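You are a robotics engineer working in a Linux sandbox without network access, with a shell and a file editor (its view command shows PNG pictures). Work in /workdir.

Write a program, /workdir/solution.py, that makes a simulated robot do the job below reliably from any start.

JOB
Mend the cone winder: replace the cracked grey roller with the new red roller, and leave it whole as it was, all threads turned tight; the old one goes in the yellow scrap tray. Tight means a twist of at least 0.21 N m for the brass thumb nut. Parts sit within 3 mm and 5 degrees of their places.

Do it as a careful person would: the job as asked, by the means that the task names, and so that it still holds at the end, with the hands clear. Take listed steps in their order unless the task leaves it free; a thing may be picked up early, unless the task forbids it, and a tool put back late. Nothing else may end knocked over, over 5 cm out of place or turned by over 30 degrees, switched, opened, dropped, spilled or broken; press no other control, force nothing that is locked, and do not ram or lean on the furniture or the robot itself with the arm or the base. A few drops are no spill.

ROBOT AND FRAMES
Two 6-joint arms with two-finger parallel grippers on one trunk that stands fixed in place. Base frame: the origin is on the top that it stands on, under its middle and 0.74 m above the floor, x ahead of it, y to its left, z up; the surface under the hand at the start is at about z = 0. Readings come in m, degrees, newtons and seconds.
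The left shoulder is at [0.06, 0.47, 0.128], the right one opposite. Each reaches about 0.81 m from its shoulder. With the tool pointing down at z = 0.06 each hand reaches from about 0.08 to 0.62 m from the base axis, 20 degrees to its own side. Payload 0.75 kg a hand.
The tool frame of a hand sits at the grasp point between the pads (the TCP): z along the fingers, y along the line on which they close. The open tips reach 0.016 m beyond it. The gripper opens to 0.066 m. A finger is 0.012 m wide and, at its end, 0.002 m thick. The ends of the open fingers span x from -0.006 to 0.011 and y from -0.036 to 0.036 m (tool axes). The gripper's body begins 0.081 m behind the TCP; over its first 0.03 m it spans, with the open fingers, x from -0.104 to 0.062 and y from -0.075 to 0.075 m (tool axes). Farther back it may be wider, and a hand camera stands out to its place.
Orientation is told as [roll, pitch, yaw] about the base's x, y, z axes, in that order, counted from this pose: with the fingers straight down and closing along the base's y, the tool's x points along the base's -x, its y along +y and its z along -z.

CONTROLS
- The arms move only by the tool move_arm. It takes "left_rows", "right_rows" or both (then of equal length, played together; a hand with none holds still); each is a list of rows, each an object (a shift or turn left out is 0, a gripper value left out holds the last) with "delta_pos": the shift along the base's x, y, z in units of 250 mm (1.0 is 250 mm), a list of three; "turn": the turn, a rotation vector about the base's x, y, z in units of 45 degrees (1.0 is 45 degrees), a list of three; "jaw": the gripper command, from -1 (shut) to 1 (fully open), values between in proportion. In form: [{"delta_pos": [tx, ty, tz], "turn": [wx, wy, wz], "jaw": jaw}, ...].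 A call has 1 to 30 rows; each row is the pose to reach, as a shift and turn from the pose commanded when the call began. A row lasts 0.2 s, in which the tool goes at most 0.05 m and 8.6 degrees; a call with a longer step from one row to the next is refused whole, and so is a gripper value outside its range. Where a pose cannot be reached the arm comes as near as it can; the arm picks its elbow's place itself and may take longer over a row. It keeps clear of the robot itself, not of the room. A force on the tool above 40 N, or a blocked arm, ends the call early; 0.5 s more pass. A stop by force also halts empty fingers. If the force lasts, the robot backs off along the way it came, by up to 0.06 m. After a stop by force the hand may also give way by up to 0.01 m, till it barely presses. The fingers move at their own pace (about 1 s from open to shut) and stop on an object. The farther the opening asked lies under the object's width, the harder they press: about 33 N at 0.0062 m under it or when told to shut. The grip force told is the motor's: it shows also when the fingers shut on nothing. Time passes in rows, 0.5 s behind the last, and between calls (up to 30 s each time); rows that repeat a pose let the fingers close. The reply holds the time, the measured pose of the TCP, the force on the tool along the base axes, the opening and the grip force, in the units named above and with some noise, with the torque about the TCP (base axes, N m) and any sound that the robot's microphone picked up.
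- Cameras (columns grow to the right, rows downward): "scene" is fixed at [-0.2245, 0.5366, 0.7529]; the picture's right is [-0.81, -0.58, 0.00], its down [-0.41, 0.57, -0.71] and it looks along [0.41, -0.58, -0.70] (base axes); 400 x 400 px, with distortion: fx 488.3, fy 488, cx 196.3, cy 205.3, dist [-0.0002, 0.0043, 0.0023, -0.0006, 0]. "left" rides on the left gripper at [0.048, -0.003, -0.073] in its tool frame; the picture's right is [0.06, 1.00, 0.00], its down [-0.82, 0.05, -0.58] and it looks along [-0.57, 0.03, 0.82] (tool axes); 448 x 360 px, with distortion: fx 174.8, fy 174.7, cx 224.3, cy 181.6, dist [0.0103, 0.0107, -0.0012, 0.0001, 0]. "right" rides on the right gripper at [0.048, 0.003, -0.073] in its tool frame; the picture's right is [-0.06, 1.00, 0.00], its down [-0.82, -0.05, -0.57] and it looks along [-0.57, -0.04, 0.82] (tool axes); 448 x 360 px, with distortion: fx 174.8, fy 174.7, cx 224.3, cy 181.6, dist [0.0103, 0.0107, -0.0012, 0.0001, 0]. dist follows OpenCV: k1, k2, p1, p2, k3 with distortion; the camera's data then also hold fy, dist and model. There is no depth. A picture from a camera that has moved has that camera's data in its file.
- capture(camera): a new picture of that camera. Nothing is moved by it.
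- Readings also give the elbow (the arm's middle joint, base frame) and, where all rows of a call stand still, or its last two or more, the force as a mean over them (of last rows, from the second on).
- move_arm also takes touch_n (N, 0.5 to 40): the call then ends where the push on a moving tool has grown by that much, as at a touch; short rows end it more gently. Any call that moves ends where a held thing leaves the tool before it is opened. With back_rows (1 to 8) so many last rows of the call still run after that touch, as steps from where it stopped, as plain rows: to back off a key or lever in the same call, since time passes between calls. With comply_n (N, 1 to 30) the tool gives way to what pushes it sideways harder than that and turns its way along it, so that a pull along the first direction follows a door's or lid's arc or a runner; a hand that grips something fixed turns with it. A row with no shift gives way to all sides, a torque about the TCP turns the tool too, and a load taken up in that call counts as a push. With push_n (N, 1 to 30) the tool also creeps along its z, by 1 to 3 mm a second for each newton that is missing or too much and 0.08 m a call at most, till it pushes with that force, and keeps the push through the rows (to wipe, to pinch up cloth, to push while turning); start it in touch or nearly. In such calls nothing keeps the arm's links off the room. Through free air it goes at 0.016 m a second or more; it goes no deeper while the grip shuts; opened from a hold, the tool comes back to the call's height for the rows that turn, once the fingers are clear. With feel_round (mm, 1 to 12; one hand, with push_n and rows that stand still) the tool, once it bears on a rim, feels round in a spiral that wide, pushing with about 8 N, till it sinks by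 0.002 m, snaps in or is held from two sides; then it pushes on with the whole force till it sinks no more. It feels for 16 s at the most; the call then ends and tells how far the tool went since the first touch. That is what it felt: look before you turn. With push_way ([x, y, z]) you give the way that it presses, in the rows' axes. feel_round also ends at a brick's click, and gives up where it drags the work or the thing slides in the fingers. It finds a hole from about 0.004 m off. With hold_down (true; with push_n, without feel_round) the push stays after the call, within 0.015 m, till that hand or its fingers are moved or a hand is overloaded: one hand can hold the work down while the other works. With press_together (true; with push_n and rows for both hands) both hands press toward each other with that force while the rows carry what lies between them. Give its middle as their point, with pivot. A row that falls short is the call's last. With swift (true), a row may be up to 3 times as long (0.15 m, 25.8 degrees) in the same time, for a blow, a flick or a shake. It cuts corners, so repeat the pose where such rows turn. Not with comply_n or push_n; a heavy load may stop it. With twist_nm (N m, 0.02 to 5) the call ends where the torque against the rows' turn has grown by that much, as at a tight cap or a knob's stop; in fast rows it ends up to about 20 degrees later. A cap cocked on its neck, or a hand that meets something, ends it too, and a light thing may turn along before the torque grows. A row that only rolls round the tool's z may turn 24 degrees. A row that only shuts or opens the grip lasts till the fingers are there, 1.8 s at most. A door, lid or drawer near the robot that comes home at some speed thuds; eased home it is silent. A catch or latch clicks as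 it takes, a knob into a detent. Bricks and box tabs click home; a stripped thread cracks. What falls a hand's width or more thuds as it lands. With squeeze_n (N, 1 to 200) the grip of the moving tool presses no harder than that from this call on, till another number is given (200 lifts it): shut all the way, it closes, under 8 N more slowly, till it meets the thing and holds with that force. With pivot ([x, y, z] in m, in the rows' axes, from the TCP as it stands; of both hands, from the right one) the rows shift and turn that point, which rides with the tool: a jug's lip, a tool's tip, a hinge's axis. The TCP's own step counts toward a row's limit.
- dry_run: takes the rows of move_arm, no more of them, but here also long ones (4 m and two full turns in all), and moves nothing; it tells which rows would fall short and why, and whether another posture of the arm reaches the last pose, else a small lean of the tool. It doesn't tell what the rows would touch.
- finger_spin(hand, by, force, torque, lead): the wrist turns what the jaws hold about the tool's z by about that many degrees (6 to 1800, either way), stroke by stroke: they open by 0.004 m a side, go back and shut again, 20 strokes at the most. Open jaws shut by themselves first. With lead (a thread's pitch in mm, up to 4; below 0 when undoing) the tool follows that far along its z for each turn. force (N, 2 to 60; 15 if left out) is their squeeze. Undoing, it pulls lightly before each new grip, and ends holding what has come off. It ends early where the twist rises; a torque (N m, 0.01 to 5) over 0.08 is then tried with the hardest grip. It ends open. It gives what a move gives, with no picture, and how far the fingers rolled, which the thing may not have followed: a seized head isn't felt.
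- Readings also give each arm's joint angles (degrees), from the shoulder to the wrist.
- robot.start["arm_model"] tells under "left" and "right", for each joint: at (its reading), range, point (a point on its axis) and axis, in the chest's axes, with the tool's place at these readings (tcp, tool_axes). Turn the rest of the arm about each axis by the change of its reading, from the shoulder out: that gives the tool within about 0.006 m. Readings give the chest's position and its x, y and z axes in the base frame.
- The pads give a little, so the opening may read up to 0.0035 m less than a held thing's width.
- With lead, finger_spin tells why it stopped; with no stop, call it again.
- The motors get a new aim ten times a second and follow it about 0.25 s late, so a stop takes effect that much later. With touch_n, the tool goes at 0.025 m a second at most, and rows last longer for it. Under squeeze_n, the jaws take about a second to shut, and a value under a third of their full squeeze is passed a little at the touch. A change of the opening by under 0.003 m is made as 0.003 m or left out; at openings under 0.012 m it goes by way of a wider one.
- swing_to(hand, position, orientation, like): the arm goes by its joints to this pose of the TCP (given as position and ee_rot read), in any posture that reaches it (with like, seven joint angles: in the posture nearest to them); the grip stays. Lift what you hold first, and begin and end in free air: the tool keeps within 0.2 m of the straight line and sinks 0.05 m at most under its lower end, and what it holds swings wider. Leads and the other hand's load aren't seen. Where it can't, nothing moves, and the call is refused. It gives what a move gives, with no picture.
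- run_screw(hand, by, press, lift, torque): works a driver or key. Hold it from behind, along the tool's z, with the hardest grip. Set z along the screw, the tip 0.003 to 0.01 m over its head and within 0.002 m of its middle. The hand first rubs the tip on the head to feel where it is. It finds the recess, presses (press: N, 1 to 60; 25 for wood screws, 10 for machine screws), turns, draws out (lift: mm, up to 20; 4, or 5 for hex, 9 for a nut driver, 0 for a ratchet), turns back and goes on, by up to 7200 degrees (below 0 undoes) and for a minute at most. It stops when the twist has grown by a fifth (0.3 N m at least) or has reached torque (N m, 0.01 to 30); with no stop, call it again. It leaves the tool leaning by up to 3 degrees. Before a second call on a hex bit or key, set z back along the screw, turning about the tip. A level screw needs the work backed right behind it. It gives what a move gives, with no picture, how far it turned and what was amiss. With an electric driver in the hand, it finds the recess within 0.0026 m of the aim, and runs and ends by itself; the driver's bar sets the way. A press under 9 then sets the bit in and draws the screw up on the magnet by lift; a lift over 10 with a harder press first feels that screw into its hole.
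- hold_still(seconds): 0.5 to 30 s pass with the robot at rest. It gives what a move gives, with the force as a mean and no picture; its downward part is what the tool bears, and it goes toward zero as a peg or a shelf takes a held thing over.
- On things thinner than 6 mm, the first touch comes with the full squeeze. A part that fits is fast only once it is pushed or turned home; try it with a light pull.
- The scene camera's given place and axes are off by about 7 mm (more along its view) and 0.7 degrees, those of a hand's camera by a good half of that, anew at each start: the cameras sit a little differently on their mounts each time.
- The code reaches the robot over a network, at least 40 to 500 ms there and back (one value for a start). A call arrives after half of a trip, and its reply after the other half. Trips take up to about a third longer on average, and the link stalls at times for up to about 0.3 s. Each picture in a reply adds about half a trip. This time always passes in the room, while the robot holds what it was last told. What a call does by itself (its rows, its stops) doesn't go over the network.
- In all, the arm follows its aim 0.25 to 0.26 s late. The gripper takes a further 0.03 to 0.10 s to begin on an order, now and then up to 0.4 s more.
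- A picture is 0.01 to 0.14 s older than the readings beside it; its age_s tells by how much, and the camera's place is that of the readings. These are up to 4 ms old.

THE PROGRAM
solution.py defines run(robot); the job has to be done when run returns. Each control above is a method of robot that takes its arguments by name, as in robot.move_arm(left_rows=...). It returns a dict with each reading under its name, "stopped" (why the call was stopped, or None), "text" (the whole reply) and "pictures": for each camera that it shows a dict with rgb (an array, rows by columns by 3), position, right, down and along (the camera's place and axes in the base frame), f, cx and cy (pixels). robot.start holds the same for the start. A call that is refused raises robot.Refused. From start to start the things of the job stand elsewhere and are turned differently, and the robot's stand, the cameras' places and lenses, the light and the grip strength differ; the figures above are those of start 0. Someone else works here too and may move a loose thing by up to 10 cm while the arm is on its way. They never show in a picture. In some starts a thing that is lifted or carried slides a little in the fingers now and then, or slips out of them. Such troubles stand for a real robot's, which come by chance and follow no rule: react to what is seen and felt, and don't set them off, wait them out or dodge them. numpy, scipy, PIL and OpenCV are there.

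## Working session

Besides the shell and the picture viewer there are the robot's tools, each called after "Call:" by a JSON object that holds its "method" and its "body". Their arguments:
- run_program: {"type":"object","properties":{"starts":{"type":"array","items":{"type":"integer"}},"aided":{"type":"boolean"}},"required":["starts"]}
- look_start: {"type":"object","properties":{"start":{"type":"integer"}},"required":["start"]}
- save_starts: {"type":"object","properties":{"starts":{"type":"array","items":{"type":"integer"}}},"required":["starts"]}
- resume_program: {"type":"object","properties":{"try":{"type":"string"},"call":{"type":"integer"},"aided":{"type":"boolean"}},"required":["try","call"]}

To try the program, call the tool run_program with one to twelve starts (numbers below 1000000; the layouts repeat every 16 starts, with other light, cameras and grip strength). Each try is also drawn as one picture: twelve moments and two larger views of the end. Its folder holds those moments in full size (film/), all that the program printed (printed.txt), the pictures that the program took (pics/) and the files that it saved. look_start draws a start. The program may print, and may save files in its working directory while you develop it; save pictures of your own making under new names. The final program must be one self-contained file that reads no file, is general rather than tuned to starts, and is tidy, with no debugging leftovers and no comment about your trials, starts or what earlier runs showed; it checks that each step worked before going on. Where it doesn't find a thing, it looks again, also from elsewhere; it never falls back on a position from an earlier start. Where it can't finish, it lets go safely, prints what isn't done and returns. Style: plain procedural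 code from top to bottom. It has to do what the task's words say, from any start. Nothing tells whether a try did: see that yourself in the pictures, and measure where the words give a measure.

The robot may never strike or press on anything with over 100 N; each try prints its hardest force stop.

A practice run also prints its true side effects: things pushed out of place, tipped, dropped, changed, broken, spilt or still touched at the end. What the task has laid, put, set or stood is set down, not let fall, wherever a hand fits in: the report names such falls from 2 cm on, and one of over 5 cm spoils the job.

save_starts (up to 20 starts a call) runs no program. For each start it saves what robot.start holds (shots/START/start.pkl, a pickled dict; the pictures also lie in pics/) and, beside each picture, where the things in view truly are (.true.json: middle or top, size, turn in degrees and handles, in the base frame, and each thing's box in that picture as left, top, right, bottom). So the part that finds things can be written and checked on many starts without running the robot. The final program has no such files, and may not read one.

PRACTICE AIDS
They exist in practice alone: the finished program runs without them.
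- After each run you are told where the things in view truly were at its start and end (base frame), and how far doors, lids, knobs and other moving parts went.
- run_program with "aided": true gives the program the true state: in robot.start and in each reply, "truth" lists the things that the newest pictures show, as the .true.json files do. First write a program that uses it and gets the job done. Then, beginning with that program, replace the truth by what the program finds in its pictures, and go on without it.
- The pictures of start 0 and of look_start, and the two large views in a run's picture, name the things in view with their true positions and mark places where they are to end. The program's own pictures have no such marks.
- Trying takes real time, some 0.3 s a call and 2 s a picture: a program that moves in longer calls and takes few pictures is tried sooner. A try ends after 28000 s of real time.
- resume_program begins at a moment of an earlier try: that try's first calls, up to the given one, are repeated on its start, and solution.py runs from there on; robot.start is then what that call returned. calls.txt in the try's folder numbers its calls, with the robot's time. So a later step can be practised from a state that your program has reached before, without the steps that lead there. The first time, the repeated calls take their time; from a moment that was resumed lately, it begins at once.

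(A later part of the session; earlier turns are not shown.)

```bash
cd /workdir && cat src/f_job.py
```

```text
# ---------------------------------------------------------------- getting about

class Trouble(Exception):
    """A step did not work."""


def must(worked, why):
    if not worked:
        raise Trouble(why)


HAND_YAW = {"left": -90 * DEG, "right": 90 * DEG}  # keeps the gripper's long side off the far edge of the table
LOOKOUTS = {"right": [(0.18, -0.15), (0.19, -0.3), (0.33, -0.5), (0.18, -0.02)],
            "left": [(0.18, 0.24), (0.18, 0.08), (0.25, 0.33)]}
GATE = (0.19, -0.31)   # the way between the winder and the right arm's side of the table
SIDE = -0.42           # where that side begins
FAR = 0.31             # where the free table ends behind the winder


def polar(arm, point):
    """A point's distance and bearing from the arm's shoulder."""
    dx, dy = point[:2] - arm.points[0, :2]
    return np.hypot(dx, dy), np.arctan2(dy, dx)


def apart(a, b):
    return np.hypot(*(a[:2, 3] - b[:2, 3]))


def lowest(arm, pose):
    """The height of the fingertips, or of the foot of what they hold."""
    return (pose @ arm.grip)[2, 3] if arm.held else apply(pose, [0, 0, FINGER.tip])[2]


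def holds(arm):
    return abs(arm.width - FORMS[arm.held].width) < 4 * MM


def check_hold(arm):
    must(not arm.held or holds(arm), "the %s slipped" % arm.held)


def move(arm, goal, pace=0.03):
    arrived = travel(arm, goal, pace)
    check_hold(arm)
    must(arrived, "the %s arm was stopped: %s" % (arm.name, arm.reply["stopped"]))


def hand_points(width):
    """Points all over the two fingers, in the tool's frame."""
    hulls = [hull.reshape(2, 2, 2, 3) for hull in finger_hulls(width)]
    return np.reshape([ndimage.zoom(hull, (4, 2.5, 1.5, 1), order=1) for hull in hulls], (-1, 3))


def headroom(job, arm, points, margin, but=None):
    """How far the points lie above the winder and the loose parts, where they come within margin of them."""
    bodies = [] if arm.winder is None else placed(winder_bodies(job.fitted), arm.winder)
    for name, (kind, pose) in job.places.items():
        bodies += [] if name == but else placed(FORMS[kind].shape, pose)
    least = np.inf
    for each in bodies:
        ring = footprint(each) @ [1, 1j]
        sides = np.roll(ring, -1) - ring
        outside = -((points @ [1, 1j, 0] - ring[:, None]) * (np.abs(sides) / sides)[:, None]).imag
        least = min(least, points[outside.max(0) < margin, 2].min(initial=np.inf) - corners_of(each)[:, 2].max())
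    return least


def at_height(arm, pose, height):
    return raised(pose, height - lowest(arm, pose))


def clear_height(job, arm, a, b):
    """The height at which the hand, and what it holds, clear everything on the way from a to b."""
    points = hand_points(max(arm.width, (arm.jaw + 1) * OPEN / 2))[::2]
    if arm.held:
        points = np.r_[points, apply(arm.grip, corners_of(*FORMS[arm.held].shape))[::2]]
    way = gap(a, b)
    parts = np.linspace(0, 1, int(np.hypot(*way[:2]) / 0.025 + np.linalg.norm(way[3:]) / (20 * DEG)) + 2)
    swept = np.vstack([apply(at_height(arm, moved(a, way * u), 0), points) for u in parts])
    return max(0.012 - headroom(job, arm, swept, 0.02), 0.07 if arm.held else 0.1)


def go_over(job, arm, goal):
    """Goes to the goal, or above it where it lies low; a part is carried no higher than it has to be."""
    stops = [arm.pose, goal]
    if arm.name == "right" and (arm.pose[1, 3] < SIDE) != (goal[1, 3] < SIDE):
        stops.insert(1, shift(*GATE, min(goal[2, 3], arm.pose[2, 3])) @ down(HAND_YAW["right"]))
    for k in reversed(range(1, len(stops))):
        a, b = stops[k - 1:k + 1]
        if abs(yaw_of(a) - yaw_of(b)) > 150 * DEG:  # the wrist can't roll right round
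            stops.insert(k, shift(*(a + b)[:3, 3] / 2) @ down((yaw_of(a) + yaw_of(b)) / 2))
    heights = [clear_height(job, arm, a, b) for a, b in zip(stops, stops[1:])]
    if heights[0] > lowest(arm, arm.pose) + 5 * MM:
        move(arm, at_height(arm, arm.pose, heights[0]), 0.015)
    for k, stop in enumerate(stops[1:]):
        move(arm, at_height(arm, stop, max(lowest(arm, stop), *heights[k:k + 2])))


def look_down(job, arm, x, y, height=0.22):
    go_over(job, arm, shift(x, y, height) @ down(HAND_YAW[arm.name], -10 * DEG))
    return capture(arm)


def retire(job, arm):
    x, y = (0.25, 0.35) if arm.name == "left" else (0.24, -0.39)
    go_over(job, arm, shift(x, y, 0.24) @ down(HAND_YAW[arm.name] / 2))


# ---------------------------------------------------------------- finding the winder

ALL_ROUND = np.arange(-180, 180, 5) * DEG
UNKNOWN = np.r_[[20 * MM] * 2, 15 * MM, [4 * DEG] * 2, 6 * DEG]    # how far a thing may lie from a guess
LOOSE = np.r_[[8 * MM] * 2, 4 * MM, [1 * DEG] * 2, 6 * DEG]
ASTRAY = np.r_[[8 * MM] * 2, 10 * MM, [2 * DEG] * 2, 6 * DEG]
KNOWN = np.r_[[3 * MM] * 2, 1.5 * MM, [0.3 * DEG] * 2, 1 * DEG]
SEATED = np.r_[[0.7 * MM] * 2, 5 * MM, [1 * DEG] * 2, 2 * DEG]
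IN_HAND = np.r_[4 * MM, 0.5 * MM, 1.5 * MM, 0.5 * DEG, 1.5 * DEG, 0.5 * DEG]


def level(pose, height=0.0):
    return flat(*pose[:2, 3], yaw_of(pose), height)


def blind(arm, view, margin=2):
    return hidden(view, [(FORMS[arm.held].shape, view.tool @ arm.grip)] if arm.held else [], margin)


def is_good(found, count):
    return found.share > 0.6 and found.count >= count


def find(view, bodies, mask, centre, radius, period, sigma, ignored=None):
    """The fits of a thing anywhere near centre, the best first; ignored pixels start no fit."""
    cell = 4 * MM if np.abs(bodies[-1].low).max() > 0.065 else 2 * MM
    yaws = np.arange(0, max(period, DEG), 5 * DEG)
    poses = search(view, bodies, mask if ignored is None else mask | ignored, centre, radius, yaws, cell, 5)
    fits = [fit(view, bodies, pose, sigma, mask, (10, 7, 5, 3, 2, 2) if cell > 3 * MM else (5, 3, 2, 2))
            for pose in poses]
    return sorted(fits, key=lambda f: -f.share * f.count)


def find_winder(job, arm, sigma):
    for x, y in LOOKOUTS[arm.name][::3] * 2 if arm.name == "right" else [(0.18, 0.08), (0.2, 0.15)] * 2:
        view = look_down(job, arm, x, y, 0.25)
        found = find(view, winder_bodies(job.fitted), blind(arm, view, 6), (x, y, 0), 0.3, ONE_WAY, sigma)[0]
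        if is_good(found, 80):
            arm.winder = level(found.pose)
            return
    raise Trouble("the winder is not to be seen")


def see_grip(arm, view):
    """Measures how the part in the hand sits; on the winder it may be too hidden for that."""
    check_hold(arm)
    shape, mask, guess = FORMS[arm.held].shape, hidden(view, margin=1), view.tool @ arm.grip
    found = fit(view, shape, guess, IN_HAND, mask, (5, 3, 2, 2))
    if arm.tied and not is_good(found, 35):
        return
    if not is_good(found, 35):
        found = fit(view, shape, guess, 3 * IN_HAND, mask, (16, 12, 8, 5, 3, 2, 2))
    must(is_good(found, 35), "the %s is not to be seen in the hand" % arm.held)
    arm.grip = inverse(view.tool) @ found.pose


def look(job, arm):
    """Measures the winder, and how the part in the hand sits, in one picture."""
    view = capture(arm)
    if arm.held:
        see_grip(arm, view)
    bodies, mask = winder_bodies(job.fitted), blind(arm, view)
    found = fit(view, bodies, level(arm.winder), KNOWN, mask, (5, 3, 2, 2))
    if not is_good(found, 60):
        found = fit(view, bodies, level(arm.winder), LOOSE, mask, (14, 10, 7, 5, 3, 2, 2))
    must(is_good(found, 60), "the winder is not where it was")
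    arm.winder = found.pose
    return view


def seat_offset(job, arm, name, lifts):
    """How far a part is seen from its place on the winder, at about one of these lifts; None if it isn't there."""
    view = look(job, arm)
    mask = hidden(view, [(winder_bodies(job.fitted, name), arm.winder)])
    seat = arm.winder @ PARTS[name].seat
    fits = [fit(view, FORMS[name].shape, raised(seat, lift), SEATED, mask, (7, 5, 3, 2, 2)) for lift in lifts]
    found = max(fits, key=lambda f: f.share * f.count)
    return gap(seat, found.pose) if is_good(found, 20) else None


# Looks that calibrate an arm: outward from the pin, sideways, height, roll, lean and opening.
SURVEY = [(-0.06, 0, 0.19, 0, -12, 0.066), (-0.1, 0, 0.13, 0, 0, 0.05), (-0.09, -0.03, 0.175, 35, 0, 0.04),
          (-0.02, 0, 0.18, -45, 0, 0.066), (0.02, 0, 0.185, -85, 0, 0.05), (0, 0, 0.185, -110, -15, 0.066),
          (-0.05, 0, 0.22, -30, 10, 0.033), (-0.02, 0, 0.18, 0, 25, 0.066)]


def survey(job, arm):
    """Calibrates the arm on the winder, seen from several sides; False if the looks don't agree."""
    views, fits, fingers = [], [], None
    side = 1 if arm.name == "right" else -1
    for out, across, height, roll, lean, width in SURVEY:
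        distance, bearing = polar(arm, arm.winder[:3, 3])
        reach = 0.52 + 0.2 * np.sin(min(lean, 20) * DEG) - 0.7 * (height - 0.13)
        goal = flat(*arm.points[0, :2], bearing) @ shift(min(distance + out, reach), side * across, height)
        arm.jaw = 2 * width / OPEN - 1
        if height > arm.pose[2, 3] + 0.03:
            move(arm, raised(arm.pose, 0.03))
        move(arm, goal @ down(side * roll * DEG, lean * DEG))
        view = capture(arm)
        found = fit(view, winder_bodies(job.fitted, reach=3), arm.winder, UNKNOWN / min(1 + len(views), 4),
                    hidden(view, margin=3), (14, 9, 5, 3, 2, 2))
        if not is_good(found, 60):
            continue
        views.append(view)
        fits.append(found)
        if len(views) in (1, 4, 7):
            fingers = fit_fingers(arm, views)
        arm.winder, misfits = calibrate(arm, views, fits, fingers)
    return len(views) >= 6 and misfits[1:].max() < 8


# ---------------------------------------------------------------- things on the table

# Where the parts that come off are best put down, the room that each needs, and what it takes up along x and y.
SPOTS = {"far nut": (0.29, -0.46, 0.04, 0.016, 0.016), "near nut": (0.345, -0.46, 0.035, 0.016, 0.016),
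         "bar": (0.3, -0.59, 0.07, 0.016, 0.06), "core": (0.385, -0.56, 0.065, 0.024, 0.024),
         "turning": (0.495, -0.61, 0.085, 0, 0)}


def choose_spots(job, arm):
    """Picks bare patches of table on the right arm's side: one for each part, and one to right a fallen part on."""
    cell = 4 * MM
    xs, ys = np.arange(0.1, 0.65, cell), np.arange(-0.8, -0.3, cell)
    gx, gy = np.meshgrid(xs, ys, indexing="ij")
    distance = np.hypot(gx - arm.points[0, 0], gy - arm.points[0, 1])
    wanted = (distance > 0.2) & (distance < 0.48) & (gx > 0.22) & (gy < SIDE - 0.035)
    bare = np.zeros(gx.shape, np.uint8)
    for x, y in [(0.32, -0.45), (0.4, -0.58)]:
        view = look_down(job, arm, x, y)
        pixels = plane_pixels(view, xs, ys, 0.0)
        light = np.log(cv2.GaussianBlur(sample(view.image, pixels), (0, 0), 0.8) + 10)
        hue, seen = light - light.mean(2, keepdims=True), is_free(hidden(view, margin=4), pixels)
        usual = np.median(hue[seen & wanted], axis=0)
        bare |= seen & (np.linalg.norm(hue - usual, axis=2) < 0.5 * np.linalg.norm(usual) + 0.02)
    for name, (x, y, needs, half_x, half_y) in SPOTS.items():
        room = cv2.distanceTransform(bare, cv2.DIST_L2, 5) * cell
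        if name == "turning":  # the hand leans far over toward +y
            room = np.minimum(room, np.roll(room, -int(0.12 / cell), axis=1))
        cost = np.hypot(gx - x, gy - y) + 20 * np.maximum(needs - room, 0) + 9 * ~wanted
        i, j = np.unravel_index(cost.argmin(), cost.shape)
        must(room[i, j] > 0.03, "there is no room on the table")
        job.spots[name] = flat(xs[i], ys[j], HAND_YAW["right"])
        bare[(np.abs(gx - xs[i]) < half_x) & (np.abs(gy - ys[j]) < half_y)] = 0


def find_tray(job, arm):
    for x, y in LOOKOUTS[arm.name] * 2:
        view = look_down(job, arm, x, y)
        found = find(view, TRAY, blind(arm, view, 3), (x, y, 0), 0.22, np.pi / 2, LOOSE)[0]
        if is_good(found, 50):
            return found.pose
    raise Trouble("the tray is not to be seen")


def see_loose(job, view, name, near, radius, share, count):
    """The forms and poses in which a part shows near a place, with that share of its edges; the likeliest first."""
    others = [pose for other, (_, pose) in job.places.items() if other != name]
    mask, hued = hidden(view), of_hue(view, PARTS[name].hue)
    ignored = 1 - cv2.dilate(np.uint8(hued), np.ones((9, 9)))
    sightings = []
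    for kind in [name] + PARTS[name].falls:
        each = FORMS[kind]
        for found in find(view, each.shape, mask, near, radius, each.period, ASTRAY, ignored):
            x, y, z = found.pose[:3, 3]
            filled = filled_share(view, each.shape, found.pose, mask, hued)
            if (found.share > share and found.count >= count and filled > 0.4 and -0.012 < z < 0.04
                    and (x < FAR or y < SIDE) and all(apart(found.pose, other) > 0.02 for other in others)):
                sightings.append((found.share + 0.3 * filled + 0.03 * (kind == name), kind, found.pose))
    return [sighting[1:] for sighting in sorted(sightings, key=lambda sighting: -sighting[0])]


def find_spare(job, arm, name):
    for x, y in LOOKOUTS[arm.name][1:] + LOOKOUTS[arm.name]:
        sightings = see_loose(job, look_down(job, arm, x, y, 0.2), name, (x, y, 0.0), 0.22, 0.5, 20)
        if sightings:
            job.places[name] = sightings[0]
            return
    raise Trouble("the %s is not to be seen" % name)


def opening_for(kind):
    return FORMS[kind].width + (0.02 if "core" in kind else 0.016)


def reach_for(job, arm, name, kind, pose):
    """The tool's pose that takes a loose part from above with room for the hand; None if there is none."""
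    each, usual = FORMS[kind], HAND_YAW[arm.name]
    middle = usual * 2 / 3  # of the yaws that the wrist reaches all over this side
    turns = sorted(np.arange(-90, 90, 15) * DEG, key=lambda by: abs(middle + by - usual))
    points = hand_points(opening_for(kind))
    for margin in (4 * MM, 0):
        for by in turns if each.period == ROUND else [wrap(yaw_of(pose) - middle, np.pi)]:
            goal = flat(*apply(pose, [0, 0, each.hold])[:2], middle + by, pose[2, 3]) @ inverse(grip_on(kind))
            if (headroom(job, arm, apply(goal, points), margin, name) > -4 * MM
                    and reaches(arm, raised(goal, 0.09), goal)):
                return goal
    return None


def close_in(job, arm, name, pose):
    """Comes down over a place, looking closer and closer; gives the form and pose of the part there, or None."""
    arm.jaw = 1.0
    view = look_down(job, arm, *pose[:2, 3], 0.13)
    for above in (0.06, 0.03, None):
        sightings = see_loose(job, view, name, pose[:3, 3], 0.024, 0.6, 25)
        if not sightings or above is None:
            return sightings[0] if sightings else None
        kind, pose = sightings[0]
        goal = reach_for(job, arm, name, kind, pose)
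        if goal is None:
            return None
        arm.jaw = 2 * opening_for(kind) / OPEN - 1
        if apart(goal, arm.pose) > 0.01 or abs(yaw_of(goal) - yaw_of(arm.pose)) > 10 * DEG:
            go_over(job, arm, goal)
        move(arm, raised(goal, above))
< truncated lines 325-379 >
...good(found, 35), "the %s is not where it was" % name)
        pose = level(found.pose, found.pose[2, 3])
        goal = pose @ inverse(grip_on(kind, TURNING_LEAN))
    must(slide(arm, goal, PAD) and settle(arm, goal, PAD, height=1 * MM), "the hand did not get down to the %s" % name)
    shut_on(arm, kind, inverse(arm.pose) @ pose)
    arm.grip[1, 3] = 0
    del job.places[name]
    move(arm, raised(arm.pose, 0.02), 0.01)
    see_grip(arm, capture(arm))


def set_down(job, arm, name, spot):
    """Lowers the held part onto a spot until it rests there, lets go and draws back."""
    go_over(job, arm, spot @ inverse(arm.grip))
    move(arm, raised(spot, 0.02) @ inverse(arm.grip), 0.02)
    see_grip(arm, capture(arm))
    move(arm, raised(spot, 0.008) @ inverse(arm.grip), 0.005)
    slide(arm, raised(spot, -10 * MM) @ inverse(arm.grip), foot(arm), 3.5 * MM, 2.5)
    job.places[name] = arm.held, level(arm.pose @ arm.grip, spot[2, 3])
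    let_go(arm)
    move(arm, raised(arm.pose, 0.035), 0.01)


def check_place(job, arm, name):
    kind, pose = job.places[name]
    view = capture(arm)
    found = fit(view, FORMS[kind].shape, pose, LOOSE, hidden(view), (8, 5, 3, 2, 2))
    must(is_good(found, 30), "the %s is not where it was put" % name)
    job.places[name] = kind, found.pose


def lay_on_turning_spot(job, arm, name):
    """Lays a fallen part ready for turning or, where the hand has taken it leaning, gives it a quarter turn."""
    spot = job.spots["turning"]
    if abs(arm.grip[2, 2]) < np.cos(TURNING_LEAN / 2):
        spot = spot @ frame(turn([0, -np.pi / 2, 0]), (0, 0, -corners_of(*FORMS[arm.held].shape)[:, 0].min()))
    set_down(job, arm, name, spot)


# ---------------------------------------------------------------- parts on the winder

def on_winder(arm, name, grip, lift=0.0, yaw=0.0, aside=(0, 0)):
    """The tool's pose that has a part, held so, this far over its place on the winder."""
    return arm.winder @ PARTS[name].seat @ flat(*aside, yaw, lift) @ inverse(grip)


def over_seat(arm):
    """The held part's pose, seen from its place on the winder."""
    return inverse(arm.winder @ PARTS[arm.held].seat) @ arm.pose @ arm.grip


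def lift_of(arm):
    return over_seat(arm)[2, 3]


def way_in(arm, name):
    """The grip on a part on the winder and its yaw; the left hand has to lean to reach that far."""
    if arm.name == "right":
        return grip_on(name), 0.0
    distance, bearing = polar(arm, arm.winder[:3, 3])
    lean = np.interp(distance, [0.48, 0.66], [0, 38 * DEG])
    return grip_on(name, lean), bearing - yaw_of(arm.winder @ PARTS[name].seat)


def come_down_to(job, arm, name):
    """Brings the open fingers round a part that sits on the winder."""
    (grip, yaw), lift = way_in(arm, name), job.fitted[name]
    arm.jaw = 1.0
    go_over(job, arm, on_winder(arm, name, grip, lift, yaw))
    look(job, arm)
    arm.jaw = 2 * opening_for(name) / OPEN - 1
    move(arm, on_winder(arm, name, grip, lift + 0.03, yaw))
    look(job, arm)
    must(slide(arm, on_winder(arm, name, grip, lift, yaw), PAD), "the hand did not get down to the %s" % name)


def draw_off(job, arm):
    """Lifts the held part straight up until it is clear of the winder; False if it sticks."""
    name = arm.held
    clear = (0.058 if "nut" in name else 0.098) + 8 * MM - PARTS[name].seat[2, 3]
    goal = on_winder(arm, name, arm.grip, clear, yaw_of(over_seat(arm)))
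    went = slide(arm, goal, foot(arm), (3 if "nut" in name else 8) * MM, 7)
    check_hold(arm)
    if went:
        arm.tied = False
        job.fitted.pop(name, None)
        look(job, arm)
    return went


def take_off(job, arm, name):
    come_down_to(job, arm, name)
    grip, yaw = way_in(arm, name)
    goal = on_winder(arm, name, grip, job.fitted[name], yaw)
    must(settle(arm, goal, PAD, 0.5 * MM), "the hand did not get round the %s" % name)
    shut_on(arm, name, inverse(arm.pose) @ goal @ grip)
    arm.tied = True
    look(job, arm)
    must(draw_off(job, arm), "the %s sticks" % name)


TRIES = np.array([(0, 0), (0, 0), (0, 0), (1, 0), (-1, 0), (0, 1), (0, -1), (0, 0), (1, 1), (-1, -1), (1, -1),
                  (-1, 1), (2, 0), (-2, 0)]) * 0.7 * MM


def pass_tip(job, arm, tip):
    """Lowers the held part over a tip, trying round about where it is blocked."""
    name = arm.held
    entry = tip - PARTS[name].seat[2, 3]
    if lift_of(arm) < entry - 2.5 * MM:
        return
    for aside in TRIES:
        if lift_of(arm) < entry + 2 * MM:
            dip(arm, lift_of(arm) - entry - 4 * MM)
        else:
            slide(arm, on_winder(arm, name, arm.grip, entry + 4 * MM), foot(arm))
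        look(job, arm)
        settle(arm, on_winder(arm, name, arm.grip, entry + 3 * MM, 0, aside), foot(arm), 0.3 * MM)
        arm.tied = True
        dip(arm, lift_of(arm) - entry + 7 * MM)
        look(job, arm)
        if lift_of(arm) < entry - 2.8 * MM:
            return
    raise Trouble("the %s does not go on" % name)


def put_on(job, arm):
    """Lowers the held part onto its place, a nut onto the start of its thread, and lets go."""
    name = arm.held
    rest = FREE if "nut" in name else 0.0
    go_over(job, arm, on_winder(arm, name, arm.grip))
    look(job, arm)
    if rest:
        move(arm, on_winder(arm, name, arm.grip, 0.022), 0.02)
    for tip in PARTS[name].tips:
        pass_tip(job, arm, tip)
    for _ in range(2):
        if lift_of(arm) > rest + 1 * MM:
            slide(arm, on_winder(arm, name, arm.grip, rest - 4 * MM), foot(arm), (3 if rest else 6) * MM, 6)
            look(job, arm)
    must(lift_of(arm) < 8 * MM, "the %s does not go down" % name)
    let_go(arm, 0.009 if rest else 0.016)
    job.fitted[name] = rest


def check_seat(job, arm, name):
    if lowest(arm, arm.pose) < PARTS[name].seat[2, 3] + FORMS[name].hold:
        slide(arm, raised(arm.pose, 0.02), PAD, 0.01)
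    offset = seat_offset(job, arm, name, [0.0])
    must(offset is not None and np.linalg.norm(offset[:3]) < 2.5 * MM, "the %s does not sit in its place" % name)


# ---------------------------------------------------------------- the thumb nuts

SWING = 45 * DEG     # the open fingers clear the roller's pin within this roll to either side
FACET = 45 * DEG     # the turn from one of a nut's flats to the next
STEP = 0.23 * MM     # what a stroke from side to side lifts a nut
FREE = 5.5 * MM      # the length of the thread
TIGHT = 0.38         # the wrist's torque, its own friction included, at a nut that is well over 0.21 N m


def grip_nut(job, arm, name, yaw):
    grip = grip_on(name)
    goal = on_winder(arm, name, grip, job.fitted[name], yaw)
    must(settle(arm, goal, PAD, 0.8 * MM, 2.5 * MM, 6), "the hand is held up at the %s" % name)
    shut_on(arm, name, inverse(arm.pose) @ goal @ grip, 200)
    arm.tied = True


def roll(arm, by, **options):
    """Turns the hand about its own axis, counter-clockwise from above, the other joints slack."""
    q = arm.q.copy()
    q[5] += by * np.sign(forward(arm, q)[1][5, 5])
    return step_to(arm, q, **options)


def unscrew(job, arm, name):
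    come_down_to(job, arm, name)
    for stroke in range(int(job.fitted[name] / STEP) + 1, 45):
        grip_nut(job, arm, name, -SWING)
        must(roll(arm, 2 * SWING), "the %s does not turn" % name)
        job.fitted[name] = min(stroke * STEP, FREE)
        let_go(arm, 0.009)
        if stroke % 5 == 1:
            look(job, arm)
        if stroke > 24 and stroke % 3 == 0:
            grip_nut(job, arm, name, 0.0)
            look(job, arm)
            if draw_off(job, arm):
                return
            let_go(arm, 0.009)
    raise Trouble("the %s does not come off" % name)


def run_down(job, arm, name):
    """Turns a nut clockwise, stroke by stroke, until it meets the bar; gives the hand's yaw there."""
    for stroke in range(1, 40):
        grip_nut(job, arm, name, SWING)
        free = roll(arm, -2 * SWING, twist_nm=0.25)
        yaw = yaw_of(over_seat(arm))
        let_go(arm, 0.009)
        job.fitted[name] = max(job.fitted[name] - STEP, 0)
        if stroke % 4 == 0 or not free:
            offset = seat_offset(job, arm, name, [job.fitted[name]])
            must(offset is not None, "the %s is not on its stud" % name)
            job.fitted[name] = np.clip(offset[2], 0, FREE)
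            if not free and offset[2] < 1.2 * MM:
                return yaw
    raise Trouble("the %s does not run down" % name)


def tighten(job, arm, name, yaw):
    """Turns a nut on by its flats, in small steps, until two readings in a row show it tight; gives their torque."""
    job.fitted[name] = 0.0
    for _ in range(4):
        grip_nut(job, arm, name, yaw % FACET)
        torques = [0.0]
        while len(torques) < 14 and min(torques[-2:]) < TIGHT:
            goal = on_winder(arm, name, grip_on(name), 0, yaw_of(over_seat(arm)) - 2.5 * DEG)
            must(nudge(arm, goal, PAD, 0), "the hand is held up at the %s" % name)
            torques.append(arm.reply[arm.name + "_ft_torque"][2])
        yaw = yaw_of(over_seat(arm))
        let_go(arm, 0.009)
        if min(torques[-2:]) >= TIGHT:
            return np.mean(torques[-2:])
        look(job, arm)
    raise Trouble("the %s does not get tight" % name)


# ---------------------------------------------------------------- the steps of the job

def prepare(job, arm, name):
    """Moves the other arm out of the way, finds the winder and calibrates this arm on it."""
    retire(job, job.left if arm is job.right else job.right)
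    if arm is job.right:
        go_over(job, arm, shift(0.2, -0.2, 0.26) @ down(0))
    find_winder(job, arm, UNKNOWN)
    must(survey(job, arm), "the %s arm's looks at the winder don't agree" % arm.name)
    arm.jaw = 1.0
    if arm is job.right:
        find_spare(job, arm, "red roller")
        choose_spots(job, arm)


def fetch(job, arm, name):
    """Gets the part into the hand from wherever it is; one that has fallen over and goes back on is righted."""
    if not arm.held and name in job.fitted:
        (unscrew if "nut" in name else take_off)(job, arm, name)
    for _ in range(7):
        if arm.held == name or arm.held and name == "grey roller":
            return
        if arm.held:
            lay_on_turning_spot(job, arm, name)
        take_from_table(job, arm, name)
    raise Trouble("the %s does not stand upright" % name)


def park(job, arm, name):
    fetch(job, arm, name)
    set_down(job, arm, name, job.spots[name])
    check_place(job, arm, name)


def in_tray(arm, tray):
    """The held part's spot in the middle of the tray, turned so that the hand leans across its arm."""
    yaw = polar(arm, tray[:3, 3])[1] + 90 * DEG - yaw_of(inverse(arm.grip))
    return flat(*tray[:2, 3], yaw, tray[2, 3] + 4 * MM)


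def scrap(job, arm, name):
    tray = find_tray(job, arm)
    fetch(job, arm, name)
    job.spots[name] = in_tray(arm, tray)
    go_over(job, arm, job.spots[name] @ inverse(arm.grip))
    view = capture(arm)
    found = fit(view, TRAY, level(tray, tray[2, 3]), UNKNOWN / 2, blind(arm, view), (12, 8, 5, 3, 2, 2))
    must(is_good(found, 50), "the tray is not where it was")
    set_down(job, arm, name, in_tray(arm, found.pose))
    check_place(job, arm, name)
    retire(job, arm)


def refit(job, arm, name):
    if arm.held or job.fitted.get(name) != 0:
        fetch(job, arm, name)
        put_on(job, arm)
    check_seat(job, arm, name)


def screw_on(job, arm, name):
    if name in job.fitted:
        come_down_to(job, arm, name)
    else:
        fetch(job, arm, name)
        put_on(job, arm)
    torque = tighten(job, arm, name, run_down(job, arm, name))
    nudge(arm, on_winder(arm, name, grip_on(name)), PAD, 0)
    check_seat(job, arm, name)
    print("The %s is tight: the wrist read %.2f N m." % (name, torque))


def recover(job, arm, name):
    """Frees the hand from the winder, and looks where the winder is now and whether the part is on it."""
    if arm.held and not holds(arm):
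        job.places[name] = name, level(arm.pose)
        let_go(arm)
    if arm.tied and ("nut" in name and name in job.fitted or not draw_off(job, arm)):
        let_go(arm, 0.009)
    if apart(arm.pose, arm.winder) > 0.15 and name not in job.fitted:
        return
    grip, yaw = way_in(arm, name)
    go_over(job, arm, on_winder(arm, name, grip, 0, yaw))
    try:
        look(job, arm)
    except Trouble:
        find_winder(job, arm, LOOSE)
        go_over(job, arm, on_winder(arm, name, grip, 0, yaw))
    if not arm.held:
        set_jaw(arm, OPEN)
        tips = PARTS[name].tips - PARTS[name].seat[2, 3]
        offset = seat_offset(job, arm, name, [0.0, FREE, *tips[tips < 0.03]])
        job.fitted.pop(name, None)
        job.places.setdefault(name, (name, level(arm.pose)))
        if offset is not None:
            del job.places[name]
            job.fitted[name] = np.clip(offset[2], 0, FREE) if "nut" in name else offset[2] * (offset[2] > 2 * MM)


def give_up(job, arm, name):
    """Leaves what the hand holds on the winder or sets it down, and takes the hand away."""
    try:
        if arm.held and holds(arm) and not arm.tied:
            set_down(job, arm, name, job.spots[name if arm is job.left else "turning"])
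        if arm.held:
            let_go(arm, 0.009)
        retire(job, arm)
    except (Trouble, arm.robot.Refused) as trouble:
        print("The hand is not clear: %s." % trouble)


STEPS = [
    ("calibrate the right arm", prepare, "right", None),
    ("take off the cone core", park, "right", "core"),
    ("unscrew the far nut", park, "right", "far nut"),
    ("unscrew the near nut", park, "right", "near nut"),
    ("take off the bar", park, "right", "bar"),
    ("calibrate the left arm", prepare, "left", None),
    ("put the grey roller in the tray", scrap, "left", "grey roller"),
    ("fit the red roller", refit, "right", "red roller"),
    ("put the bar back", refit, "right", "bar"),
    ("screw the far nut tight", screw_on, "right", "far nut"),
    ("screw the near nut tight", screw_on, "right", "near nut"),
    ("put the cone core back", refit, "right", "core"),
    ("take the hand away", lambda job, arm, name: retire(job, arm), "right", None),
]


def carry_out(job, step, arm, name):
    for attempt in range(6):
        try:
            if attempt and name:
                recover(job, arm, name)
            step(job, arm, name)
            return True
        except (Trouble, arm.robot.Refused) as trouble:
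            print("Trouble: %s." % trouble)
    give_up(job, arm, name)
    return False


def run(robot):
    job = SimpleNamespace(left=make_arm(robot, "left"), right=make_arm(robot, "right"), places={}, spots={},
                          fitted={name: 0.0 for name in PARTS if name != "red roller"})
    for done, (_, step, side, name) in enumerate(STEPS):
        if not carry_out(job, step, getattr(job, side), name):
            print("Not done: %s." % "; ".join(text for text, *_ in STEPS[done:]))
            return
    print("The winder is mended.")
```

```bash
cd /workdir && sed -n 322,382p src/f_job.py; cat src/d_model.py
```

```text
        if apart(goal, arm.pose) > 0.01 or abs(yaw_of(goal) - yaw_of(arm.pose)) > 10 * DEG:
            go_over(job, arm, goal)
        move(arm, raised(goal, above))
        view = capture(arm)


def locate(job, arm, name):
    """Looks for a loose part where it was last, then from all over this arm's side, and ends close above it."""
    last = job.places[name][1]
    sighting, tried = close_in(job, arm, name, last), []
    lookouts = sorted(LOOKOUTS[arm.name] + [tuple(last[:2, 3])], key=lambda at: np.hypot(*(at - last[:2, 3])))
    while lookouts and not sighting:
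        x, y = lookouts.pop(0)
        arm.jaw = 1.0
        for _, pose in see_loose(job, look_down(job, arm, x, y, 0.2), name, (x, y, 0.0), 0.22, 0.4, 10)[:4]:
            if not sighting and all(apart(pose, other) > 0.02 for other in tried):
                tried.append(pose)
                sighting = close_in(job, arm, name, pose)
    must(sighting, "the %s is not to be seen within reach" % name)
    job.places[name] = sighting
    return sighting


# ---------------------------------------------------------------- taking and setting down

TURNING_LEAN = -40 * DEG  # a quarter turn from this lean keeps the gripper off the table


def shut_on(arm, kind, grip, squeeze=25):
    before = arm.width
    set_jaw(arm, 0, squeeze_n=squeeze)
    if abs(arm.width - FORMS[kind].width) > 3 * MM:
        set_jaw(arm, before)
        raise Trouble("the fingers missed the %s" % kind)
    arm.held, arm.grip = kind, grip


def let_go(arm, margin=0.016):
    set_jaw(arm, FORMS[arm.held].width + margin)
    arm.held, arm.tied = None, False


def foot(arm):
    return arm.grip[:3, 3]


def take_from_table(job, arm, name):
    """Takes a loose part from above; one that lies ready on the turning spot is taken with the hand leaning."""
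    kind, pose = locate(job, arm, name)
    each, spot = FORMS[kind], job.spots["turning"]
    goal = reach_for(job, arm, name, kind, pose)
    must(goal is not None, "there is no room for the fingers beside the %s" % name)
    pose = level(pose, pose[2, 3]) if each.period == ONE_WAY else goal @ grip_on(kind)
    if kind != name and apart(pose, spot) < 0.025 and abs(yaw_of(pose) - yaw_of(spot)) < 20 * DEG:
        move(arm, raised(pose @ inverse(grip_on(kind, TURNING_LEAN)), 0.025))
        view = capture(arm)
        found = fit(view, each.shape, pose, LOOSE, hidden(view), (8, 5, 3, 2, 2))
        must(is_good(found, 35), "the %s is not where it was" % name)
        pose = level(found.pose, found.pose[2, 3])
        goal = pose @ inverse(grip_on(kind, TURNING_LEAN))
    must(slide(arm, goal, PAD) and settle(arm, goal, PAD, height=1 * MM), "the hand did not get down to the %s" % name)
# ---------------------------------------------------------------- shapes, in mm
# The winder's frame lies on the table under the roller's pin, its x toward the yarn guide, its y along the bar.

ANY = "any"
BLUE = (0.0, -1.0, 1.0)
WARM = (0.7, 0.0, -0.7)
RED = (0.7, -0.7, 0.0)
YELLOW = (0.4, 0.3, -0.7)
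DARK = (-0.3, -0.3, -0.3)


def body(low, high, tone=None, edges="tbs", reach=99, hides=True):
    """A convex body between two rings of corners; one without a tone only hides what lies behind it."""
    return SimpleNamespace(low=low * MM, high=high * MM, tone=tone, edges=edges, reach=reach, hides=hides)


def cone(x, y, r0, z0, r1, z1, *args, **kwargs):
    angle = np.arange(36) * 10 * DEG
    rings = [np.c_[x + r * np.cos(angle), y + r * np.sin(angle), z + 0 * angle] for r, z in ((r0, z0), (r1, z1))]
    return body(*rings, *args, **kwargs)


def rim(x, y, r, z, tone, reach=99):
    return cone(x, y, r, z - 0.02, r, z, tone, "tb", reach, False)


def slab(x0, x1, y0, y1, z0, z1, round_by, *args, **kwargs):
    r = round_by
    corners = []
    for k, centre in enumerate([(x1 - r, y1 - r), (x0 + r, y1 - r), (x0 + r, y0 + r), (x1 - r, y0 + r)]):
        angle = (k + np.linspace(0, 1, 7 if r > 3 else 2)) * np.pi / 2
        corners.append(centre + r * np.c_[np.cos(angle), np.sin(angle)])
    corners = np.vstack(corners)
    return body(*[np.c_[corners, np.full(len(corners), z)] for z in (z0, z1)], *args, **kwargs)


def placed(bodies, pose, reach=99):
    """The bodies at this pose; their edges count only once a fit is within reach pixels."""
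    return [SimpleNamespace(**{**vars(b), "low": apply(pose, b.low), "high": apply(pose, b.high),
                               "reach": min(b.reach, reach)}) for b in bodies]


def roller_shape(tone):
    return [rim(0, 0, 4.35, 48, DARK, 5), rim(0, 0, 8, 48, ANY, 5), cone(0, 0, 8, 16, 8, 48, ANY, "s", 3),
            cone(0, 0, 20, 0, 20, 16, tone)]


CORE = [rim(0, 0, 4.55, 85, DARK, 5), rim(0, 0, 11.55, 85, ANY), cone(0, 0, 23, 0, 13.2, 83, ANY, "sb")]
NUT = [rim(0, 0, 3.35, 15, DARK, 3), rim(0, 0, 13.75, 15, ANY), cone(0, 0, 13.75, 3.5, 13.75, 15, ANY, "b", 2)]
UPTURNED_NUT = [rim(0, 0, 3.35, 15, DARK, 3), rim(0, 0, 7.5, 15, ANY, 3), rim(0, 0, 13.75, 11.5, ANY),
                cone(0, 0, 13.75, 0, 13.75, 11.5, ANY, "b", 2)]
NUT_SIDE = [cone(0, 0, 13.2, 3.5, 13.2, 15, ANY), cone(0, 0, 7.5, 0, 7.5, 3.5, ANY, "bs", 3)]
ROLLER_SIDE = [cone(0, 0, 20, 0, 20, 16, ANY), cone(0, 0, 8, 16, 8, 48, ANY, "ts")]
BAR = [rim(0, 0, 8.8, 8, ANY, 3), rim(47, 0, 3.8, 8, ANY, 2), rim(-47, 0, 3.8, 8, ANY, 2),
       slab(-60.7, 60.7, -12.75, 12.75, 0.2, 7.9, 0.2, ANY)]
TRAY = [slab(-70, 70, -70, 70, 2, 25, 12, YELLOW)]
GUIDE = [slab(69, 73, 11, 33, 82, 103, 1), cone(71, 22, 2, 19, 2, 85), cone(71, 22, 6, 14, 6, 19)]
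BASE = [cone(0, 47, 9, 14, 8, 40), cone(0, -47, 9, 14, 8, 40), cone(-110, 0, 7, 32, 7, 68),
        cone(-73, 0, 52, 28.4, 52, 31.5, WARM), slab(16.35, 76.3, -42.05, -28.05, 13.98, 14, 0.1, WARM, hides=False),
        slab(-137, 81.7, -64.25, 64.25, 3.9, 13.05, 15.6, BLUE)]

# A finger's gripping face: x of its two long edges at the tip, how they spread behind it, and the tip's z.
FINGER = SimpleNamespace(far=-2.5 * MM, near=8.2 * MM, spread=0.303, tip=17.5 * MM, back=0.7 * MM, taper=0.06)


ROUND, BOTH_WAYS, ONE_WAY = 0.0, np.pi, 2 * np.pi  # the turn after which a thing looks the same again


def form(shape, hold, width, period=ROUND, aside=2.5):
    """A part as it rests: the height at which the pads take it, how far off the wrist's axis, and the opening."""
    return SimpleNamespace(shape=shape, hold=hold * MM, width=width * MM, period=period, aside=aside * MM)


def lying(shape, tilt, at, width):
    """The form of a part that has fallen toward x and is taken this far up its axis."""
    tilted = placed(shape, frame(turn([0, tilt * DEG, 0])) @ shift(0, 0, -at * MM))
    height = -corners_of(*tilted)[:, 2].min()
    return form(placed(tilted, shift(0, 0, height)), height / MM + 3, width, ONE_WAY)


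FORMS = {
    "core": form(CORE, 54, 34.7),
    "far nut": form(NUT, 14.5, 26.4, aside=0),
    "near nut": form(NUT, 14.5, 26.4, aside=0),
    "bar": form(BAR, 10.5, 25.2, BOTH_WAYS),
    "grey roller": form(roller_shape(ANY), 38, 15.0),
    "red roller": form(roller_shape(RED), 38, 15.0),
    "lying core": lying([cone(0, 0, 23, 0, 13, 85, ANY)], 96.7, 45, 36.5),
    "upturned nut": form(UPTURNED_NUT, 13, 26.4),
    "nut on its rim": lying(NUT_SIDE, 90, 11, 26.4),
    "roller on its rim": lying(ROLLER_SIDE, 90, 10, 39),
    "lying roller": lying(ROLLER_SIDE, 110.6, 10, 39),
}


def part(seat, tips, hue, falls):
    return SimpleNamespace(seat=seat, tips=np.array(tips) * MM, hue=hue, falls=falls)


# Each part: its foot's place on the winder (turned as the hand comes), the heights of the tips that it has to pass on
# its way down, its hue, and the forms that it may have after a fall.
PARTS = {
    "core": part(flat(0, 0, 180 * DEG, 0.056), [98, 66], (0.05, 0.08), ["lying core"]),
    "far nut": part(flat(0, 0.047, 90 * DEG, 0.048), [58], (0.31, 1.0), ["upturned nut", "nut on its rim"]),
    "near nut": part(flat(0, -0.047, 90 * DEG, 0.048), [58], (0.31, 1.0), ["upturned nut", "nut on its rim"]),
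    "bar": part(flat(0, 0, 90 * DEG, 0.040), [66, 58], (0.05, 0.06), []),
    "grey roller": part(flat(0, 0, 180 * DEG, 0.018), [98], (0.08, 0.12), ["roller on its rim", "lying roller"]),
    "red roller": part(flat(0, 0, 180 * DEG, 0.018), [98], (1.0, 0.25), ["roller on its rim", "lying roller"]),
}
PAD = (0, 0, 0.008)  # the middle of the pads' grip, in the tool's frame


def grip_on(name, lean=0.0):
    """The pose in the tool's frame in which a form is taken."""
    return inverse(shift(0, 0, FORMS[name].hold) @ down(0, lean) @ shift(-FORMS[name].aside, 0, -PAD[2]))


def winder_bodies(fitted, before=None, reach=0):
    """The winder with parts at these lifts over their seats, front to back; with before, only what hides that part."""
    roller = any("roller" in name for name in fitted)
    posts = [cone(0, y, 3, 48 if "bar" in fitted else 40, 3, 58) for y in (47, -47)]
    pin = [cone(0, 0, 4, 66, 4, 98), cone(0, 0, 8, 48, 8, 66)] if roller else [cone(0, 0, 4, 18, 4, 98)]
    bodies = list(GUIDE)
    for name, each in PARTS.items():
        bodies += {"far nut": pin, "bar": posts}.get(name, [])
        if name == before:
            return bodies
        if name in fitted:
            bodies += placed(FORMS[name].shape, raised(each.seat, fitted[name]), reach)
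    return bodies + BASE


def finger_hulls(width):
    def section(side, z, x0, x1, thick):
        return [[x, side * (width / 2 + y * MM), z * MM] for x in (x0 * MM, x1 * MM) for y in (0, thick)]

    hulls = []
    for side in (-1, 1):
        hulls.append(np.array(section(side, 17.5, -2.5, 9, 3) + section(side, -50, -23, 30, 33)))
        hulls.append(np.array(section(side, -45, -21, 36, 36) + section(side, -66, -42, 36, 36)))
    return hulls


def finger_edges(width):
    """Points on the edges of both gripping faces, and the edges' directions."""
    f = FINGER
    points, tangents = [], []
    for side in (-1, 1):
        far, near = np.linspace(3, 58, 22) * MM, np.linspace(3, 38, 16) * MM
        across = f.far + (f.near - f.far) * np.linspace(0.2, 0.8, 6)
        for x, behind, tangent in [(f.far - f.spread * far, far, [-f.spread, 0, -1]),
                                   (f.near + f.spread * near, near, [-f.spread, 0, 1]),
                                   (across, 0 * across, [-1, 0, 0])]:
            points.append(np.c_[x, side * (width / 2 + f.back + f.taper * behind), f.tip - behind])
            tangents.append(np.tile(side * np.array(tangent), (len(x), 1)))
    return np.vstack(points), np.vstack(tangents)
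```

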